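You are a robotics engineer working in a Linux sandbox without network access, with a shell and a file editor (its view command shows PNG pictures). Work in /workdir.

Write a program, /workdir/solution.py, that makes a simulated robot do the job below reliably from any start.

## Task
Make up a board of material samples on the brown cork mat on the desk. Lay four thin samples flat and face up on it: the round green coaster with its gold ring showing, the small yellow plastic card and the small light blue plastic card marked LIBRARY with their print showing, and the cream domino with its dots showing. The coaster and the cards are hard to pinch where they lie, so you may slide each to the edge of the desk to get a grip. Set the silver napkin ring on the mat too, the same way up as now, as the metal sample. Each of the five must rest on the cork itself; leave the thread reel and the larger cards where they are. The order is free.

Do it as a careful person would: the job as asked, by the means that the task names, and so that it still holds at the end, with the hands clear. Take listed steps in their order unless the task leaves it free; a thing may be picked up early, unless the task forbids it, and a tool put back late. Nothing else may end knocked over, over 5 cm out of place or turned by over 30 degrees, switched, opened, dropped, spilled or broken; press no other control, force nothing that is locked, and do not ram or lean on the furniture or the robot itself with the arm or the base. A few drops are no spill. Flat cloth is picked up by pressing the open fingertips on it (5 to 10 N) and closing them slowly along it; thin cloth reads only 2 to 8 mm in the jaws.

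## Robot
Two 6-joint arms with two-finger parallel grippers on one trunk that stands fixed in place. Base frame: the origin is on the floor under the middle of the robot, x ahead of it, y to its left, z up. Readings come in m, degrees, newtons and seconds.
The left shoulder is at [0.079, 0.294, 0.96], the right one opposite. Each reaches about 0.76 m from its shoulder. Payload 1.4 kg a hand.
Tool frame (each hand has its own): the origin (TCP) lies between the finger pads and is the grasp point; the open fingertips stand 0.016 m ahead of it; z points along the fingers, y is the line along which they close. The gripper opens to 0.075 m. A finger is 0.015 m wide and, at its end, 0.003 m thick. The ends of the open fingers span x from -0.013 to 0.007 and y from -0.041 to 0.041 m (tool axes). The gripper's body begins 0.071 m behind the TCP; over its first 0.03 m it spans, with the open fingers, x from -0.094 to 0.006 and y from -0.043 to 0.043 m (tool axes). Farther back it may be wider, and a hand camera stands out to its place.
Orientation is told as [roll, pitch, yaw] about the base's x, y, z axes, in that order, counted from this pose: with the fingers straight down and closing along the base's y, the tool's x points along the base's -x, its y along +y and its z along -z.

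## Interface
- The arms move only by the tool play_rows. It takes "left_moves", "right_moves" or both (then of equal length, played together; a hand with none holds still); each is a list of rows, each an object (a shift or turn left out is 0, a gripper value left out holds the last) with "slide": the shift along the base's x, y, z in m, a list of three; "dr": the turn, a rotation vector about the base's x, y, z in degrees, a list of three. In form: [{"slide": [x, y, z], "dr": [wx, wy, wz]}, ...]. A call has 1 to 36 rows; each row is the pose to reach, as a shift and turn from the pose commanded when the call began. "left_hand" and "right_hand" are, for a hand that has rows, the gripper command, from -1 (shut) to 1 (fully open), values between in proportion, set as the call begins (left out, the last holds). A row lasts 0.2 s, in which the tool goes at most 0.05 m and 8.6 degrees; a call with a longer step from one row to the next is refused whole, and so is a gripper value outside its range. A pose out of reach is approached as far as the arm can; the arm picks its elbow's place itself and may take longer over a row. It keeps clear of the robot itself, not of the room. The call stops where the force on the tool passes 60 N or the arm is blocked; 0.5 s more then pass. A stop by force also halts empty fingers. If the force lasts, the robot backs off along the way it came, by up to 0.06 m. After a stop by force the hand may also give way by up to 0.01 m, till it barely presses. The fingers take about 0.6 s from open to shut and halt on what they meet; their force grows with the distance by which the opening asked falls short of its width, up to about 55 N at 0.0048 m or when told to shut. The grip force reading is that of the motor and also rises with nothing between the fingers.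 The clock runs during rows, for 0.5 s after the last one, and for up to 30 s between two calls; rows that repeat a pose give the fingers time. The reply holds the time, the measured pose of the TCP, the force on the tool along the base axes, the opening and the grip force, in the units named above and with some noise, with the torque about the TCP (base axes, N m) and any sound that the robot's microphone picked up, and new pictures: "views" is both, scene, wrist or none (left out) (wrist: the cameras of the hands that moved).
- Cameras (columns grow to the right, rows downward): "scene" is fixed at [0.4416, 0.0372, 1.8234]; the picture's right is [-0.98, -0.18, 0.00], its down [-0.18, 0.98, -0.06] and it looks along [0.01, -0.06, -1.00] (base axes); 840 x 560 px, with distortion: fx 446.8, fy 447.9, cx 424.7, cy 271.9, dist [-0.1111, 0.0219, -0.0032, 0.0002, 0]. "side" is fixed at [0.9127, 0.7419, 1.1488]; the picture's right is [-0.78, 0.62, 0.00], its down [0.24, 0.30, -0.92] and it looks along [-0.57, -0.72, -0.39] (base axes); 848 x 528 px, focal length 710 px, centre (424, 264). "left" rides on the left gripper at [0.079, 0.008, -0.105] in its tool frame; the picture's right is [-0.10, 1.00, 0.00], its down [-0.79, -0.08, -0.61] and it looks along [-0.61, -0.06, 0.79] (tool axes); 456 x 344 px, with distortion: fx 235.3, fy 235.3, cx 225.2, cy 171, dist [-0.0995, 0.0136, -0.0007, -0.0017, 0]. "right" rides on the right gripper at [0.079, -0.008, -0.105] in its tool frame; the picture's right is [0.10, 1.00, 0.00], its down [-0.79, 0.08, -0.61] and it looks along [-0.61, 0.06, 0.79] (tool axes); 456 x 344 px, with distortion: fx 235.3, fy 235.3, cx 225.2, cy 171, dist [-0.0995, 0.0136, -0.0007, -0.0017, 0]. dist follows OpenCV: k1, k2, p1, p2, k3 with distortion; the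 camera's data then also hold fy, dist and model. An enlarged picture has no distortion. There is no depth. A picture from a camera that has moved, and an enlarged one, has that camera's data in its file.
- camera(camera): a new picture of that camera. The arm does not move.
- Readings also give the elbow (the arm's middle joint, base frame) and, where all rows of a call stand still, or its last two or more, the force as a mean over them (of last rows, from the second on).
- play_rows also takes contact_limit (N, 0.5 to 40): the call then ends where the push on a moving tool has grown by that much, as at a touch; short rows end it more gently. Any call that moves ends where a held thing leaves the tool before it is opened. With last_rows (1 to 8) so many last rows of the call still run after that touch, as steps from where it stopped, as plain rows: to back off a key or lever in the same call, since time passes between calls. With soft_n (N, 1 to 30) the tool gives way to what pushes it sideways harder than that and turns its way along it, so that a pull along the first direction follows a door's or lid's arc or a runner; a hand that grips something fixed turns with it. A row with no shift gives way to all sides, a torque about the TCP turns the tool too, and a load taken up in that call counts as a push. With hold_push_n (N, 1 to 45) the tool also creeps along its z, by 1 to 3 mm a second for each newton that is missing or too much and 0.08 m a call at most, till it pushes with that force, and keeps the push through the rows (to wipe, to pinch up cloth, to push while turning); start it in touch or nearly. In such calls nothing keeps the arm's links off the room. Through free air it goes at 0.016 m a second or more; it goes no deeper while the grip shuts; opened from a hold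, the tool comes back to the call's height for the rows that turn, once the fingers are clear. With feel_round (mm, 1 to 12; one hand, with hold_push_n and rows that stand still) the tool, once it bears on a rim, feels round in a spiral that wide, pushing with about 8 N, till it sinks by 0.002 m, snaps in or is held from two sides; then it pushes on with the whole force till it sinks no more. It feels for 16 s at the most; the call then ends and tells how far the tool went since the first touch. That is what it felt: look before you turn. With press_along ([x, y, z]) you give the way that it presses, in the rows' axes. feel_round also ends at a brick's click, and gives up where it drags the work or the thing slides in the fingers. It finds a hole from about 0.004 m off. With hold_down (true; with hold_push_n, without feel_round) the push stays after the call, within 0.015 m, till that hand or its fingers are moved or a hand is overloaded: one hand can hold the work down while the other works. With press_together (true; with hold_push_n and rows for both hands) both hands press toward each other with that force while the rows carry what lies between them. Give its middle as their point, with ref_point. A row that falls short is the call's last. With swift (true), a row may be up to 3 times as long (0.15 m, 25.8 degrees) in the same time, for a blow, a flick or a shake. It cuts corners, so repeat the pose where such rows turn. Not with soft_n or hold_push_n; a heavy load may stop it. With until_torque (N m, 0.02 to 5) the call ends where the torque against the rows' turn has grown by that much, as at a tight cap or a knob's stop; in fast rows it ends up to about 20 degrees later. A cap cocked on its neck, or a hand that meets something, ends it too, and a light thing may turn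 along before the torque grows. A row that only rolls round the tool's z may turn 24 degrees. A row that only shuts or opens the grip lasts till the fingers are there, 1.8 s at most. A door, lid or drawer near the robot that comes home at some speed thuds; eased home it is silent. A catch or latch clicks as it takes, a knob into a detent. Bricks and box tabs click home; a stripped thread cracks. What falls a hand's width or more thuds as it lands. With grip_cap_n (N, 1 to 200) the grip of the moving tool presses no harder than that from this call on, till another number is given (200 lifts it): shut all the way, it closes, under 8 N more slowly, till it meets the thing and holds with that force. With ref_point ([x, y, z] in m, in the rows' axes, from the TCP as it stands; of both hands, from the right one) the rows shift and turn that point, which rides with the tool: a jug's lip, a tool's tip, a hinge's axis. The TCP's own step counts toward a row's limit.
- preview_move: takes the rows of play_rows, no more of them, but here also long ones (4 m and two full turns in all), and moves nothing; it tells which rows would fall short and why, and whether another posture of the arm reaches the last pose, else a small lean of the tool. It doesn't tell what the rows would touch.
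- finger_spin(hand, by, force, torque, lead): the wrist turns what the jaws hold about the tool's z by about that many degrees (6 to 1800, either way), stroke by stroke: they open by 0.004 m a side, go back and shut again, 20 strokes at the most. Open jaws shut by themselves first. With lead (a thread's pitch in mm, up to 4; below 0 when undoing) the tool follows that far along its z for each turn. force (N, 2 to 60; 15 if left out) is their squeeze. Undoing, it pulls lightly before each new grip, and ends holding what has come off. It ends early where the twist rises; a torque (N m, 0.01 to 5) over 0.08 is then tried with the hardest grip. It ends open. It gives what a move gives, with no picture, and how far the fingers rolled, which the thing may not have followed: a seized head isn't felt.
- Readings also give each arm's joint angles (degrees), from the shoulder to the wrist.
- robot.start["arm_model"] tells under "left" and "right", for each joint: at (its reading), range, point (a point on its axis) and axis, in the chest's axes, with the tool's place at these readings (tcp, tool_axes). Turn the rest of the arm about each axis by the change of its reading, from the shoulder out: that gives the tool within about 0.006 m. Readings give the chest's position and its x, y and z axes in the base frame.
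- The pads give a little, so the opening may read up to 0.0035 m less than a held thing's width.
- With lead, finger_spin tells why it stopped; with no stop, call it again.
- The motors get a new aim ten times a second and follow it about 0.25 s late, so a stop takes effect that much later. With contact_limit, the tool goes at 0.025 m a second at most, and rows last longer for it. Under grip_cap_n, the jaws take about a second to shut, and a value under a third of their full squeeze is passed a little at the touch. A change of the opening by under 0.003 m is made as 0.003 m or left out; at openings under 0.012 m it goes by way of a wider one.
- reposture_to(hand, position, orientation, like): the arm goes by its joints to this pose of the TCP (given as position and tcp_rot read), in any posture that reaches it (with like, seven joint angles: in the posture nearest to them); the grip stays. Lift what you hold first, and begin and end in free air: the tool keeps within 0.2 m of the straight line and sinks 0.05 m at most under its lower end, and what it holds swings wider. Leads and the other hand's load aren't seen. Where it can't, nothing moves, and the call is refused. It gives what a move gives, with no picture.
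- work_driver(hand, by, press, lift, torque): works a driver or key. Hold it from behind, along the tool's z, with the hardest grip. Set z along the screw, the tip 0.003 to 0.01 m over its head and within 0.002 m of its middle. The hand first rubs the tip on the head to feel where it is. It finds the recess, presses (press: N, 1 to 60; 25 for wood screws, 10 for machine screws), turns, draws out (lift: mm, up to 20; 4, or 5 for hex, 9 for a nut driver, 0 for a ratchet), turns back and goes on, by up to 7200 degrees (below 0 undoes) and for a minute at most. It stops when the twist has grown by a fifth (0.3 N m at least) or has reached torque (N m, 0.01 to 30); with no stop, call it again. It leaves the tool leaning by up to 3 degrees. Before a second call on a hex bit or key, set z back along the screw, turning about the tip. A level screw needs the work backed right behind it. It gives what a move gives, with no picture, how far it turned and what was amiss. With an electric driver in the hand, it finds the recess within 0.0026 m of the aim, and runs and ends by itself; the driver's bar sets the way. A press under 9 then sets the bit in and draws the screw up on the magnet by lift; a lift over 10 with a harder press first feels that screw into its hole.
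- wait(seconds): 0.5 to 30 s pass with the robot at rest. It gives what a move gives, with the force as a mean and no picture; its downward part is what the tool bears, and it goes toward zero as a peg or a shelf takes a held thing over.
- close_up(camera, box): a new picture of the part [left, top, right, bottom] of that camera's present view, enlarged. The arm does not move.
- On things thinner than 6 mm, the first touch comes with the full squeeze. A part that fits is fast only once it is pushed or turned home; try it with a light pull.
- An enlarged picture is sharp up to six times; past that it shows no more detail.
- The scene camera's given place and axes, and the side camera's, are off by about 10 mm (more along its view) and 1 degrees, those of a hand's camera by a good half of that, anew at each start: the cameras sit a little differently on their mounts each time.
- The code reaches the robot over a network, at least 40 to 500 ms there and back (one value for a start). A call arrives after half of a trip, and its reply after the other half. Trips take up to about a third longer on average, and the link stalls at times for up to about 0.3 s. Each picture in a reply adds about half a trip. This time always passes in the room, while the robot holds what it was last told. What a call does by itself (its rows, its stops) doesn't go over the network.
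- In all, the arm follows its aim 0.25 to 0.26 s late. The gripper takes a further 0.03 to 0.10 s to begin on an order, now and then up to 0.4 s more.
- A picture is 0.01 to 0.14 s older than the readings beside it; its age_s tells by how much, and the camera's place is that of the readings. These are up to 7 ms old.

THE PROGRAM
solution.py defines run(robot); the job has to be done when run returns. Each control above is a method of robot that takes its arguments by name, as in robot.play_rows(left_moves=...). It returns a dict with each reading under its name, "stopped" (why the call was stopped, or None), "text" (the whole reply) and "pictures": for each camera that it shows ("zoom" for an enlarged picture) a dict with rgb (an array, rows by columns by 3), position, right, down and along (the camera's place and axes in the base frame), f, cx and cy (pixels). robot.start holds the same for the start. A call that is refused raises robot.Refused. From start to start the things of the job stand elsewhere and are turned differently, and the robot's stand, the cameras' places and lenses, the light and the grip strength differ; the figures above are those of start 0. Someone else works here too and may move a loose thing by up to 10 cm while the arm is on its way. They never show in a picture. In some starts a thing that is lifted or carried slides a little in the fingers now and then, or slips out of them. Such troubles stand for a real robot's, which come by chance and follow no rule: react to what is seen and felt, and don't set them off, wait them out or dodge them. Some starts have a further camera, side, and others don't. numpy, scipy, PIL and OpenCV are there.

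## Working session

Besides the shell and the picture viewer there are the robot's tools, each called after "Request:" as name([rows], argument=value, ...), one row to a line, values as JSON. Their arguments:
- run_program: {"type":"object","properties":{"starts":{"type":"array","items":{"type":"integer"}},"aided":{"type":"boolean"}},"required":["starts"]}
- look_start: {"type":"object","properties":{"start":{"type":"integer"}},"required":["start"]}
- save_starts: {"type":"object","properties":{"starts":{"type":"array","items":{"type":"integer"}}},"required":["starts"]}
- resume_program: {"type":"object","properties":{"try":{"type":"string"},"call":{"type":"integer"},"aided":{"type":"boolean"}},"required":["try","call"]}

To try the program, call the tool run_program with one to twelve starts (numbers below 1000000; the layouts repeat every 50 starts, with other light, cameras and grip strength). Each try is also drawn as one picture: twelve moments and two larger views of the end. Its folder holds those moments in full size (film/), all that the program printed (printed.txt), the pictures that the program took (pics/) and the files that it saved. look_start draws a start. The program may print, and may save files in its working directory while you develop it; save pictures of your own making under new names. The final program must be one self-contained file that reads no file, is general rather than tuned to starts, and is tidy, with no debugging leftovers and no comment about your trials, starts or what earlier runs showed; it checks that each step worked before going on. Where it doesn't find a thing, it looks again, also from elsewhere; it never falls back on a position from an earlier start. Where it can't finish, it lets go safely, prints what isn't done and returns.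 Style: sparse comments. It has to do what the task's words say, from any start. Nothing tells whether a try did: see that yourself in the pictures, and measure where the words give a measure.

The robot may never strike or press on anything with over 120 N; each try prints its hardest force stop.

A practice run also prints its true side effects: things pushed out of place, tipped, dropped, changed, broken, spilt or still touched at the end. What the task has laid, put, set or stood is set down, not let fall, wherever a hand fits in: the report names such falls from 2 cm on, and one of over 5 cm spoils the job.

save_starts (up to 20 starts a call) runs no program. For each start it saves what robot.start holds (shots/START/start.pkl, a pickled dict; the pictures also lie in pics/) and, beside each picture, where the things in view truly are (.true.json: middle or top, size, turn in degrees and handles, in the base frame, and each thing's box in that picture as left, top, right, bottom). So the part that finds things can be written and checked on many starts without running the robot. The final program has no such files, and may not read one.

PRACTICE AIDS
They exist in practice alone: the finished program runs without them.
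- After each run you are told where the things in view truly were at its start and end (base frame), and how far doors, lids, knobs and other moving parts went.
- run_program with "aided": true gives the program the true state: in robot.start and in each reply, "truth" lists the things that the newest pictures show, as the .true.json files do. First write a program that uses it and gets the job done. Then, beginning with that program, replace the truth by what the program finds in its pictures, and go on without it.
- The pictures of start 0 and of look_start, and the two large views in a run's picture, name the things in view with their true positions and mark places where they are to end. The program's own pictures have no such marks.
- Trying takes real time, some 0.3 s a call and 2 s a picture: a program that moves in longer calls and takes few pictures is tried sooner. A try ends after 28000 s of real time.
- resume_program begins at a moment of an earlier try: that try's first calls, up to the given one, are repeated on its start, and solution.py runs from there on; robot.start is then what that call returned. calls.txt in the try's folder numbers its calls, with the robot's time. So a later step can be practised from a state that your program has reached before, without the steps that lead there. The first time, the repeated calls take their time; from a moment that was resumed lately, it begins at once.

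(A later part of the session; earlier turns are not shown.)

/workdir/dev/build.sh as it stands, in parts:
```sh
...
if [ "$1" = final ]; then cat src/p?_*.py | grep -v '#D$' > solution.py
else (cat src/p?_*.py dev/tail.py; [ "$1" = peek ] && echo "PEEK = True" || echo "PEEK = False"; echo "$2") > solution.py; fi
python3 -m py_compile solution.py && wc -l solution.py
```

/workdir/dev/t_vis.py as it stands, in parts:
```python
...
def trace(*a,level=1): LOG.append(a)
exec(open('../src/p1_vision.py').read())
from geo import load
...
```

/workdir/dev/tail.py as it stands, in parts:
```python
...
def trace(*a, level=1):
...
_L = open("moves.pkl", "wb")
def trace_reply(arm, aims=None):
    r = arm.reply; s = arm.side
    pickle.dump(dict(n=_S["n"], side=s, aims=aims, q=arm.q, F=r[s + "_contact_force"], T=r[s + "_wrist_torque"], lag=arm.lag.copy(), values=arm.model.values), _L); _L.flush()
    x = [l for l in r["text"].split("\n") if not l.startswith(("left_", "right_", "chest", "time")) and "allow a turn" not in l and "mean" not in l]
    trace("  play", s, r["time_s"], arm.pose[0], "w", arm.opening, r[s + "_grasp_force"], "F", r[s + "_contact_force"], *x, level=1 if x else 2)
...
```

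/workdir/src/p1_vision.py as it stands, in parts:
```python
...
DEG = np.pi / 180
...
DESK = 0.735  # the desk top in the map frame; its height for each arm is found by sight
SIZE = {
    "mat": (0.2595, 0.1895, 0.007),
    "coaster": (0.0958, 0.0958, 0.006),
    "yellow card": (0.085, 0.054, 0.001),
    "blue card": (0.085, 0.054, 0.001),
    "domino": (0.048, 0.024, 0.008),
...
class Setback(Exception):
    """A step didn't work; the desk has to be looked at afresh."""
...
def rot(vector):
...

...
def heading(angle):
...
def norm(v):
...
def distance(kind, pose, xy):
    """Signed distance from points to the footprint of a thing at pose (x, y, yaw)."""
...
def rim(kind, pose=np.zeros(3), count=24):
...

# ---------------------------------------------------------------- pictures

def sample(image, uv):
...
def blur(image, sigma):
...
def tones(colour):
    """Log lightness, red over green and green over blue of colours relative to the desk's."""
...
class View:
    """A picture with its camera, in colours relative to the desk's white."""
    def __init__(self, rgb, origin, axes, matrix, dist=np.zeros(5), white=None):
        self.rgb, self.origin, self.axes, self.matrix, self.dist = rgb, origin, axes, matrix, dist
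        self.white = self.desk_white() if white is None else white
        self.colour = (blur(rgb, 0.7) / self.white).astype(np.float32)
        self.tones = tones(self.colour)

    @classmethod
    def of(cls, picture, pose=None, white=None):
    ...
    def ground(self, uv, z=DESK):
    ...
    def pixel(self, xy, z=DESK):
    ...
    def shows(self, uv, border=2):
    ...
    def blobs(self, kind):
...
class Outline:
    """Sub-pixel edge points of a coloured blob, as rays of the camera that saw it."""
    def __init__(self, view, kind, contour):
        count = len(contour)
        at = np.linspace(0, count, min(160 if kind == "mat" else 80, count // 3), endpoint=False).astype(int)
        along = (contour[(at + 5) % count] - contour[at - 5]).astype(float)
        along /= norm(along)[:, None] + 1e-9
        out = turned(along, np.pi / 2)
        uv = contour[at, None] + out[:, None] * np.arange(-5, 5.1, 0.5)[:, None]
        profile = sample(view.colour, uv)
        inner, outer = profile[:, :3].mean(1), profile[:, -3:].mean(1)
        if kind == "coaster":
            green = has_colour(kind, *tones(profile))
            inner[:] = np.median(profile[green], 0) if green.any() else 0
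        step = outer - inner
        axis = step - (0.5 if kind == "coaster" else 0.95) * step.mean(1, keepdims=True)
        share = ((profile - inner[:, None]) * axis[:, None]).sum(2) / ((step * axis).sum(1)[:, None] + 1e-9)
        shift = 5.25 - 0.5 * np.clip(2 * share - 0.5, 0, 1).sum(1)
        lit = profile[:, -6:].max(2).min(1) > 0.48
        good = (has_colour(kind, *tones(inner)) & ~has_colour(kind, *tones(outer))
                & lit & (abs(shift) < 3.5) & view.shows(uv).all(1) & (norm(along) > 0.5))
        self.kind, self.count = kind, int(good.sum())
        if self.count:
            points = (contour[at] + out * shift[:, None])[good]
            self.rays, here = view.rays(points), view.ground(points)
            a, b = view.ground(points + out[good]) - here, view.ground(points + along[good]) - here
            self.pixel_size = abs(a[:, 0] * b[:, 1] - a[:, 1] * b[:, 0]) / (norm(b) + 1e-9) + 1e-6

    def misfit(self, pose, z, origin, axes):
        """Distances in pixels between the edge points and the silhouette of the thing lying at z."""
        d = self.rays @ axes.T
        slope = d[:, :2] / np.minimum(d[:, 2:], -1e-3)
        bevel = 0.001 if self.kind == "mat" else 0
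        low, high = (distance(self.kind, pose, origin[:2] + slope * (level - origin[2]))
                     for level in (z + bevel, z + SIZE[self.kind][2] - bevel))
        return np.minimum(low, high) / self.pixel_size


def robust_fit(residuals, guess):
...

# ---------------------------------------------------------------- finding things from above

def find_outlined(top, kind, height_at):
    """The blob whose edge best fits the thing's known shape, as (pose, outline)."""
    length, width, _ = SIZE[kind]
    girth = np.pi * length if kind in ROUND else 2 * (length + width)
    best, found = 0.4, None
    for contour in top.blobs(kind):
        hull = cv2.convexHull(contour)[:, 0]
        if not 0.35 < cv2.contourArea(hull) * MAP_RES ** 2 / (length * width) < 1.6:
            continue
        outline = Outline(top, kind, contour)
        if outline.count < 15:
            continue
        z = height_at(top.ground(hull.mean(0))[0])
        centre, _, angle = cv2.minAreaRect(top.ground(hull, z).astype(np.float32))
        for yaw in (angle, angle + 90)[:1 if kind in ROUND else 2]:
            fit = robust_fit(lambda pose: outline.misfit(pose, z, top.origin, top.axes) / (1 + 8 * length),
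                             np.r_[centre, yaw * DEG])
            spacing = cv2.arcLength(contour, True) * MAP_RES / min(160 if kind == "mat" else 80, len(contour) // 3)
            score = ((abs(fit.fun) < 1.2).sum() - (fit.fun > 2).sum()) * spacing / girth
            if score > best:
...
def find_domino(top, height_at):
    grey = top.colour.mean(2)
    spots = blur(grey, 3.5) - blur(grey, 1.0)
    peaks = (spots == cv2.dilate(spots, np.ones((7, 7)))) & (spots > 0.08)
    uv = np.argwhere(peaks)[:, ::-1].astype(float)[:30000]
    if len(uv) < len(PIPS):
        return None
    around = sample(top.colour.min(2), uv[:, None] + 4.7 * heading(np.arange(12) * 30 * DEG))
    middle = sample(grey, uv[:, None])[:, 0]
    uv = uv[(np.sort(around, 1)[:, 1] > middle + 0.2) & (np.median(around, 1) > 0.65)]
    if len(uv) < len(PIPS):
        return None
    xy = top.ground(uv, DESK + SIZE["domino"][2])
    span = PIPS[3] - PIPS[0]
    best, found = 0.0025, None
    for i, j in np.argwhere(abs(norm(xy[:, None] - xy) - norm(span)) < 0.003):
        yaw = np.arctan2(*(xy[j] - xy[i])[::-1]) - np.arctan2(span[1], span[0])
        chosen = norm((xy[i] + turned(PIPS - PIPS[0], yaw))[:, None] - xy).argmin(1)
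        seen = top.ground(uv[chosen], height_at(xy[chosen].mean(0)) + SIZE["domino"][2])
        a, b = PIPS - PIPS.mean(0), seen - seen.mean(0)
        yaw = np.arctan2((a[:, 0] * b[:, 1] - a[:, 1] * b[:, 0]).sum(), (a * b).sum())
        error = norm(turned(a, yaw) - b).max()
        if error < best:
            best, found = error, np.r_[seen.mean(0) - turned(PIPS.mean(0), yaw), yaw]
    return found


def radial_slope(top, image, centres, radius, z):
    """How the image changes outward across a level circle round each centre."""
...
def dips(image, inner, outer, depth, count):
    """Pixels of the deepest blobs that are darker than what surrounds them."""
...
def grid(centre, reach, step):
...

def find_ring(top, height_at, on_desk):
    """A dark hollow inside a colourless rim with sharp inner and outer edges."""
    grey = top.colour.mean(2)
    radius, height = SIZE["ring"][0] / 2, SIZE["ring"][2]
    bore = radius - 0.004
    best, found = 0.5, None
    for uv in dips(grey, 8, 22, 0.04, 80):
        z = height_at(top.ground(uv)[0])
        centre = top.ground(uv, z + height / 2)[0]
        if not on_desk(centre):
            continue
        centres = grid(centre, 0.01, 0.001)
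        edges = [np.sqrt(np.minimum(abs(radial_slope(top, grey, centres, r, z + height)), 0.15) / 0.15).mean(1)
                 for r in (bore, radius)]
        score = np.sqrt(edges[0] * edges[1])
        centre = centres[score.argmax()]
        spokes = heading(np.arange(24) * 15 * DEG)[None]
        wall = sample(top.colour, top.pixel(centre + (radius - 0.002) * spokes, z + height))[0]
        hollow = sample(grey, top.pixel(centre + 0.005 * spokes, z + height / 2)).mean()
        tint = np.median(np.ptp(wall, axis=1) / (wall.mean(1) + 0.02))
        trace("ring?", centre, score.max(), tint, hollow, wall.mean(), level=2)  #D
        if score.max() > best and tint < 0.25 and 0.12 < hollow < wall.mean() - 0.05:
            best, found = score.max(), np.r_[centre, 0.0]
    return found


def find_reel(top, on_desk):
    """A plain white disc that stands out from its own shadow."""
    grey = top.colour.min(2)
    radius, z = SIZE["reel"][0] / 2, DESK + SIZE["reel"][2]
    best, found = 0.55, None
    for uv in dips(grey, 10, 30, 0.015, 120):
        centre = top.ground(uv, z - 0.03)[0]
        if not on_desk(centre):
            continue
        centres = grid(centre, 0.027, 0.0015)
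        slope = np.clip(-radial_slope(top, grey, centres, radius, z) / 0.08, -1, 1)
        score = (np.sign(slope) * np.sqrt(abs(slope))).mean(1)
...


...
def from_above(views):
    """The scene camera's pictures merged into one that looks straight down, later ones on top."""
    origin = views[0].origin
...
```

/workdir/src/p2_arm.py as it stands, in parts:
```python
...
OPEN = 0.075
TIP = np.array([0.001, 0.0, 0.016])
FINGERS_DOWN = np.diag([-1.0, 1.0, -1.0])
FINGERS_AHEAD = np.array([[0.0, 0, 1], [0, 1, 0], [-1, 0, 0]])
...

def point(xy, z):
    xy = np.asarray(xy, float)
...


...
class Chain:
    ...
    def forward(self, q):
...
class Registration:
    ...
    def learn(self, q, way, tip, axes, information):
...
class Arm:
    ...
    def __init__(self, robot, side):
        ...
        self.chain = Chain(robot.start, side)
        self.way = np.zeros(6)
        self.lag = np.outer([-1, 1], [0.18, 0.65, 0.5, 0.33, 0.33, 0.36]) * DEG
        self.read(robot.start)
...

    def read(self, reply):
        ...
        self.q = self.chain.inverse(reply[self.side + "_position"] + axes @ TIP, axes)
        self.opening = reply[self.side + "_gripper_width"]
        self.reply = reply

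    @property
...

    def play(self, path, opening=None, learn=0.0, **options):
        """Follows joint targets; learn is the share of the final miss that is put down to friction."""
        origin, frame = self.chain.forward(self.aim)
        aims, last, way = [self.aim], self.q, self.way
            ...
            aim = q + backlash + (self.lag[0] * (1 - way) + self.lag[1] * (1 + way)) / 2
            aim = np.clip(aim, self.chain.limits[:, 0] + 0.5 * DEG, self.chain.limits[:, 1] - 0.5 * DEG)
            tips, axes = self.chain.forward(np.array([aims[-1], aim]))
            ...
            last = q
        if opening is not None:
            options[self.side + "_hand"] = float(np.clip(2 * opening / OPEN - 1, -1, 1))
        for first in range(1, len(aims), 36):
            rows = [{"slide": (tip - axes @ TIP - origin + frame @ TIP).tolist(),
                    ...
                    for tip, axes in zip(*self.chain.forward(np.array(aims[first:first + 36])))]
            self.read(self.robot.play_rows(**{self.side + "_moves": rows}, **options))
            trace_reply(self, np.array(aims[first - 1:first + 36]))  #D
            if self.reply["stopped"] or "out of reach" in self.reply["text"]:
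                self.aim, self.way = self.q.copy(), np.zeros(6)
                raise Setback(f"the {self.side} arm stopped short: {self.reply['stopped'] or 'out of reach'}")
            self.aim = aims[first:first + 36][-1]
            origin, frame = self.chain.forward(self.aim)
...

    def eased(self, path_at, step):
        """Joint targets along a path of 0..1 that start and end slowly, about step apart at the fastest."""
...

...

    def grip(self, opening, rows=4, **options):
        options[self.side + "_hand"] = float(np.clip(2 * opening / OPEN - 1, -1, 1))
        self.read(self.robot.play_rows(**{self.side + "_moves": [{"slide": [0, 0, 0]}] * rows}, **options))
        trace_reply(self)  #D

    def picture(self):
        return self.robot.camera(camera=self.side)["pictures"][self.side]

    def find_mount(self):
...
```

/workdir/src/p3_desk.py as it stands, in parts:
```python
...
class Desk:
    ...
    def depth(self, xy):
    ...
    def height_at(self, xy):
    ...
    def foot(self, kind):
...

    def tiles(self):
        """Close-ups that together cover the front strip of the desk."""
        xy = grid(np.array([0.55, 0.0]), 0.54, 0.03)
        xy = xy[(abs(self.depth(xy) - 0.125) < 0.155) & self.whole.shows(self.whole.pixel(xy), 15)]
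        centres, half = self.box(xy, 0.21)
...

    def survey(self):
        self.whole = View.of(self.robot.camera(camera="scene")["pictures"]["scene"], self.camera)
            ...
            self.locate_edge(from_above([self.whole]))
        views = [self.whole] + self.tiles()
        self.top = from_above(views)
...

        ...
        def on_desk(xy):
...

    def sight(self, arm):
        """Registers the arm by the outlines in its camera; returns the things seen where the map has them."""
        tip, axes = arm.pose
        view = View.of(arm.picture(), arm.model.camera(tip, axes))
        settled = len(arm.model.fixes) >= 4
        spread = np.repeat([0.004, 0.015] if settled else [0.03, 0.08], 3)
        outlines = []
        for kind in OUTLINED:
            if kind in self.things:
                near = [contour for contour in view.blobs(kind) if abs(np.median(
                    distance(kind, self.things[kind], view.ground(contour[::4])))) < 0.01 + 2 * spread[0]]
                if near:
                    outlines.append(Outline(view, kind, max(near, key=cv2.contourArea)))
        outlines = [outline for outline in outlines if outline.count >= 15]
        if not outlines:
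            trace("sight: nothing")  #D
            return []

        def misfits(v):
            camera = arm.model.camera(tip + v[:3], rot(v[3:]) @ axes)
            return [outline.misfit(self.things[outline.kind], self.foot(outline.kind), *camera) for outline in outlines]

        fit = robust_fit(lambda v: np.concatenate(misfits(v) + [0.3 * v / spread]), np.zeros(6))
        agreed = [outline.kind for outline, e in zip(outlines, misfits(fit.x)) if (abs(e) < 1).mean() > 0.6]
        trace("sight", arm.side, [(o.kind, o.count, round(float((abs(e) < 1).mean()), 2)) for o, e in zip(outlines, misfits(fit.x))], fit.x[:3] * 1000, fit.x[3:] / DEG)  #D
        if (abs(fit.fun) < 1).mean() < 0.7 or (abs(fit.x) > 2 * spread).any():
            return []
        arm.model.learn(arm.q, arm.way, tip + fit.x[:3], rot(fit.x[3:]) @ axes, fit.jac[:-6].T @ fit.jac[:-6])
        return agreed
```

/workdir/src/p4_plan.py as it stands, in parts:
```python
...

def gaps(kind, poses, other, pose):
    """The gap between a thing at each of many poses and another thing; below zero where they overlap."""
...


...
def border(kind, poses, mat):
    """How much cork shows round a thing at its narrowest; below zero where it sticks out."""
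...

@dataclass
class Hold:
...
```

View /workdir/view/a.png

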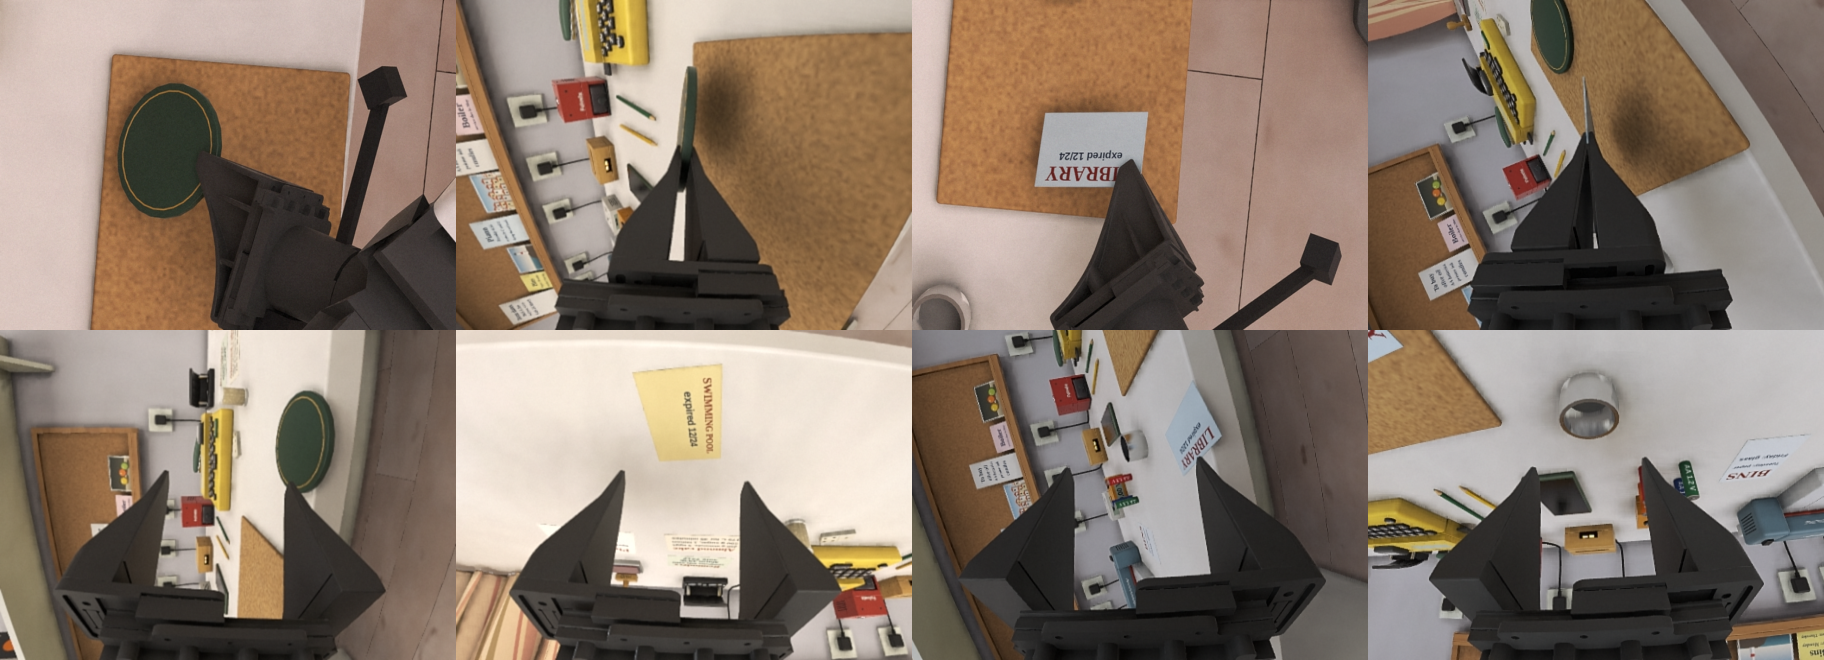

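```bash
cd /workdir && python3 - <<'E'
def edit(p,*pairs):
    s=open(p).read()
    for a,b in pairs:
        assert s.count(a)==1,(p,a,s.count(a))
        s=s.replace(a,b)
    open(p,'w').write(s)
edit('src/p1_vision.py',
("""# ---------------------------------------------------------------- pictures
""","""def moved_by(kind, pose, other):
    return abs(distance(kind, pose, rim(kind, other))).max()


# ---------------------------------------------------------------- pictures
"""),
("""        self.kind, self.count = kind, int(good.sum())
""","""        self.kind, self.count = kind, int(good.sum())
"""),
("""            self.pixel_size = abs(a[:, 0] * b[:, 1] - a[:, 1] * b[:, 0]) / (norm(b) + 1e-9) + 1e-6
""","""            size = abs(a[:, 0] * b[:, 1] - a[:, 1] * b[:, 0]) / (norm(b) + 1e-9) + 1e-6
            self.pixel_angle = size / (view.origin[2] - DESK)
"""),
("np.minimum(low, high) / self.pixel_size","np.minimum(low, high) / self.pixel_angle / (origin[2] - DESK)"),
("""# ---------------------------------------------------------------- finding things from above

""","""# ---------------------------------------------------------------- finding things

def outline_near(view, kind, pose, reach):
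    near = [contour for contour in view.blobs(kind)
            if abs(np.median(distance(kind, pose, view.ground(contour[::4])))) < reach]
    outline = near and Outline(view, kind, max(near, key=cv2.contourArea))
    return outline if outline and outline.count >= 15 else None


def follow_outlined(view, kind, guess, z):
    \"\"\"The pose of a thing that lies near a guess, or None.\"\"\"
    outline = outline_near(view, kind, guess, 0.025)
    if outline is None:
        return None
    fit = robust_fit(lambda pose: np.r_[outline.misfit(pose, z, view.origin, view.axes),
                                        (pose - guess) / [0.02, 0.02, 0.5]], guess)
    trace("follow", kind, outline.count, (abs(fit.fun) < 1.5).mean(), (fit.x - guess) * [1000, 1000, 1 / DEG])  #D
    return fit.x if (abs(fit.fun) < 1.5).mean() > 0.6 else None


"""),
)
s=open('src/p1_vision.py').read()
a=s.index('def find_ring('); b=s.index('def find_reel(')
s=s[:a]+'''def fit_ring(view, guess, z):
    """The score and pose of a dark hollow inside a colourless rim with sharp inner and outer edges."""
    radius, height = SIZE["ring"][0] / 2, SIZE["ring"][2]
    centres = grid(guess, 0.01, 0.001)
    edges = [np.sqrt(np.minimum(abs(radial_slope(view, view.grey, centres, r, z + height)), 0.15) / 0.15).mean(1)
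             for r in (radius - 0.004, radius)]
    score = np.sqrt(edges[0] * edges[1])
    centre = centres[score.argmax()]
    spokes = heading(np.arange(24) * 15 * DEG)[None]
    wall = sample(view.colour, view.pixel(centre + (radius - 0.002) * spokes, z + height))[0]
    hollow = sample(view.grey, view.pixel(centre + 0.005 * spokes, z + height / 2)).mean()
    tint = np.median(np.ptp(wall, axis=1) / (wall.mean(1) + 0.02))
    trace("ring?", centre, score.max(), tint, hollow, wall.mean(), level=2)  #D
    return score.max(), tint < 0.25 and 0.12 < hollow < wall.mean() - 0.05, np.r_[centre, 0.0]


def find_ring(top, height_at, on_desk):
    best, found = 0.5, None
    for uv in dips(top.grey, 8, 22, 0.04, 80):
        z = height_at(top.ground(uv)[0])
        guess = top.ground(uv, z + SIZE["ring"][2] / 2)[0]
        if on_desk(guess):
            score, silver, pose = fit_ring(top, guess, z)
            if silver and score > best:
                best, found = score, pose
    return found


'''+s[b:]
s=s.replace('''    grey = top.colour.mean(2)
    spots = blur(grey, 3.5) - blur(grey, 1.0)''','''    spots = blur(top.grey, 3.5) - blur(top.grey, 1.0)''').replace("middle = sample(grey, uv[:, None])","middle = sample(top.grey, uv[:, None])")
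s=s.replace("        self.tones = tones(self.colour)\n","        self.grey, self.tones = self.colour.mean(2), tones(self.colour)\n")
s=s.replace('''"""The score and pose of a dark hollow inside a colourless rim with sharp inner and outer edges."""''','''"""How sharply a rim shows near a guess, whether it is colourless round a dark hollow, and its pose."""''')
s=s.replace("The scene camera's pictures merged","One camera's pictures merged")
open('src/p1_vision.py','w').write(s)

edit('src/p2_arm.py',
("FINGERS_DOWN =","STIFFNESS = np.array([80, 80, 80, 10, 10, 10])  # of the joints, N m per radian\nFINGERS_DOWN ="),
("""def point(xy, z):""","""def forward(axes):
    level = axes[..., 2] * [1, 1, 0]
    return level / (norm(level)[..., None] + 1e-9)


def point(xy, z):"""),
("""        self.opening = reply[self.side + "_gripper_width"]
""","""        self.opening, self.squeeze = reply[self.side + "_gripper_width"], reply[self.side + "_grasp_force"]
"""),
("""    def play(self, path, opening=None, learn=0.0, **options):
        \"\"\"Follows joint targets; learn is the share of the final miss that is put down to friction.\"\"\"
""","""    def play(self, path, opening=None, learn=0.0, push=np.zeros(3)):
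        \"\"\"Follows joint targets while the fingertips push; learn is the share of a miss put down to friction.\"\"\"
"""),
("""            aim = np.clip(aim, self.chain""","""            self.push += np.clip(push - self.push, -1.5, 1.5) if push.any() else -self.push
            levers = (self.chain.forward(q + 1e-4 * np.eye(6))[0] - self.chain.forward(q)[0]) / 1e-4
            aim += levers @ self.push / STIFFNESS
            aim = np.clip(aim, self.chain"""),
("""        if opening is not None:
            options[self.side + "_hand"] = float(np.clip(2 * opening / OPEN - 1, -1, 1))
        for first""","""        for first"""),
("""            self.read(self.robot.play_rows(**{self.side + "_moves": rows}, **options))
            trace_reply(self, np.array(aims[first - 1:first + 36]))  #D
            if self.reply["stopped"] or "out of reach" in self.reply["text"]:
                self.aim, self.way = self.q.copy(), np.zeros(6)
                raise Setback(f"the {self.side} arm stopped short: {self.reply['stopped'] or 'out of reach'}")
""","""            self.sent = np.array(aims[first - 1:first + 36])  #D
            self.send(rows, opening)
"""),
("""    def eased(self""","""    def send(self, rows, opening):
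        order = {self.side + "_moves": rows}
        if opening is not None:
            order[self.side + "_hand"] = float(np.clip(2 * opening / OPEN - 1, -1, 1))
        reply = self.robot.play_rows(**order)
        self.read(reply)
        trace_reply(self, reply)  #D
        if reply["stopped"] or "out of reach" in reply["text"]:
            self.aim, self.way = self.q.copy(), np.zeros(6)
            raise Setback(f"the {self.side} arm stopped short: {reply['stopped'] or 'out of reach'}")

    def eased(self"""),
("""    def grip(self, opening, rows=4, **options):
        options[self.side + "_hand"] = float(np.clip(2 * opening / OPEN - 1, -1, 1))
        self.read(self.robot.play_rows(**{self.side + "_moves": [{"slide": [0, 0, 0]}] * rows}, **options))
        trace_reply(self)  #D

    def picture(self):
        return self.robot.camera(camera=self.side)["pictures"][self.side]
""","""    def grip(self, opening):
        self.send([{"slide": [0, 0, 0]}] * 4, opening)

    def holds(self):
        return 0.003 < self.opening < 0.06 and self.squeeze > 10 or self.squeeze > 1.12 * self.idle_squeeze

    def view(self):
        return View.of(self.robot.camera(camera=self.side)["pictures"][self.side], self.model.camera(*self.pose))
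"""),
("        self.reply = reply\n",""),
("        self.way = np.zeros(6)\n        self.lag","        self.way, self.push, self.idle_squeeze = np.zeros(6), np.zeros(3), np.inf\n        self.lag"),
)

s=open('src/p3_desk.py').read()
a=s.index('    def sight(self, arm)')
s=s[:a]+'''    def sight(self, arm):
        """Registers the arm by the outlines in its camera, and returns that camera's view."""
        (tip, axes), view = arm.pose, arm.view()
        spread = np.repeat([0.006, 0.015] if len(arm.model.fixes) >= 5 else [0.03, 0.08], 3)
        outlines = [outline_near(view, kind, self.things[kind], 0.008 + 2 * spread[0])
                    for kind in OUTLINED if kind in self.things and self.lies_level(kind)]
        outlines = [outline for outline in outlines if outline]
        if not outlines:
            trace("sight: nothing")  #D
            return view

        def misfits(v):
            camera = arm.model.camera(tip + v[:3], rot(v[3:]) @ axes)
            return [outline.misfit(self.things[outline.kind], self.foot(outline.kind), *camera) for outline in outlines]

        fit = robust_fit(lambda v: np.concatenate(misfits(v) + [0.3 * v / spread]), np.zeros(6))
        trace("sight", arm.side, [(o.kind, o.count, round(float((abs(e) < 1).mean()), 2)) for o, e in zip(outlines, misfits(fit.x))], fit.x[:3] * 1000, fit.x[3:] / DEG)  #D
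        if (abs(fit.fun) < 1).mean() > 0.7 and (abs(fit.x) < 2 * spread).all():
            arm.model.learn(arm.q, arm.way, tip + fit.x[:3], rot(fit.x[3:]) @ axes, fit.jac[:-6].T @ fit.jac[:-6])
            view.origin, view.axes = arm.model.camera(*arm.pose)
        return view

    def still_there(self, view, kind):
        """Whether a view shows a thing where the map has it."""
        pose, z = self.things[kind], self.foot(kind)
        if kind == "ring":
            score, _, seen = fit_ring(view, pose[:2], z)
            trace("ring score", score)  #D
            seen = seen if score > 0.6 else None
        elif kind == "domino":
            seen = find_domino(from_above([view]), self.height_at)
        else:
            seen = follow_outlined(view, kind, pose, z)
        trace("there?", kind, None if seen is None else (seen - pose)[:2] * 1000)  #D
        return seen is not None and moved_by(kind, pose, seen) < 0.007

    def neighbours(self, kind, within):
        return [other for other, pose in self.things.items()
                if other not in (kind, "mat") and gaps(kind, self.things[kind], other, pose) < within]

    def on_cork(self, kind):
        """Whether a thing lies wholly on the mat and touches no other."""
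        return ({kind, "mat"} <= self.things.keys() and border(kind, self.things[kind], self.things["mat"]) > 0.001
                and not self.neighbours(kind, 0.001))

    def lies_level(self, kind):
        if kind == "mat" or "mat" not in self.things or self.on_cork(kind):
            return True
        return gaps(kind, self.things[kind], "mat", self.things["mat"]) > -0.002 and not self.neighbours(kind, -0.002)


'''
s=s.replace('''    def tiles(self):
        """Close-ups that together cover the front strip of the desk."""
        xy = grid(np.array([0.55, 0.0]), 0.54, 0.03)
        xy = xy[(abs(self.depth(xy) - 0.125) < 0.155) & self.whole.shows(self.whole.pixel(xy), 15)]''','''    def tiles(self, depth):
        """Close-ups that together cover the desk up to a depth."""
        xy = grid(np.array([0.55, 0.0]), 0.26 + depth, 0.03)
        xy = xy[(-0.03 < self.depth(xy)) & (self.depth(xy) < depth) & self.whole.shows(self.whole.pixel(xy), 15)]''')
s=s.replace("    def survey(self):","    def survey(self, depth=0.28):").replace("self.tiles()","self.tiles(depth)")
open('src/p3_desk.py','w').write(s)

# move the footprint helpers to the geometry section
s=open('src/p4_plan.py').read()
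a=s.index('def gaps('); b=s.index('@dataclass')
helpers=s[a:b]; s=s[:a]+s[b:]
open('src/p4_plan.py','w').write(s)
edit('src/p1_vision.py',("def moved_by(",helpers+"def moved_by("))
edit('dev/tail.py',("""def trace_reply(arm, aims=None):
    r = arm.reply; s = arm.side
""","""def trace_reply(arm, r):
    s = arm.side; aims = arm.__dict__.pop("sent", None)
"""))
E
cat > dev/ed.py <<'E'
def edit(p,*pairs):
    s=open(p).read()
    for a,b in pairs:
        assert s.count(a)==1,(p,a,s.count(a))
        s=s.replace(a,b)
    open(p,'w').write(s)
def between(p,a,b,new):
    s=open(p).read(); i=s.index(a); j=s.index(b,i) if b else len(s)
    open(p,'w').write(s[:i]+new+s[j:])
E
```

```text
(no output)
```

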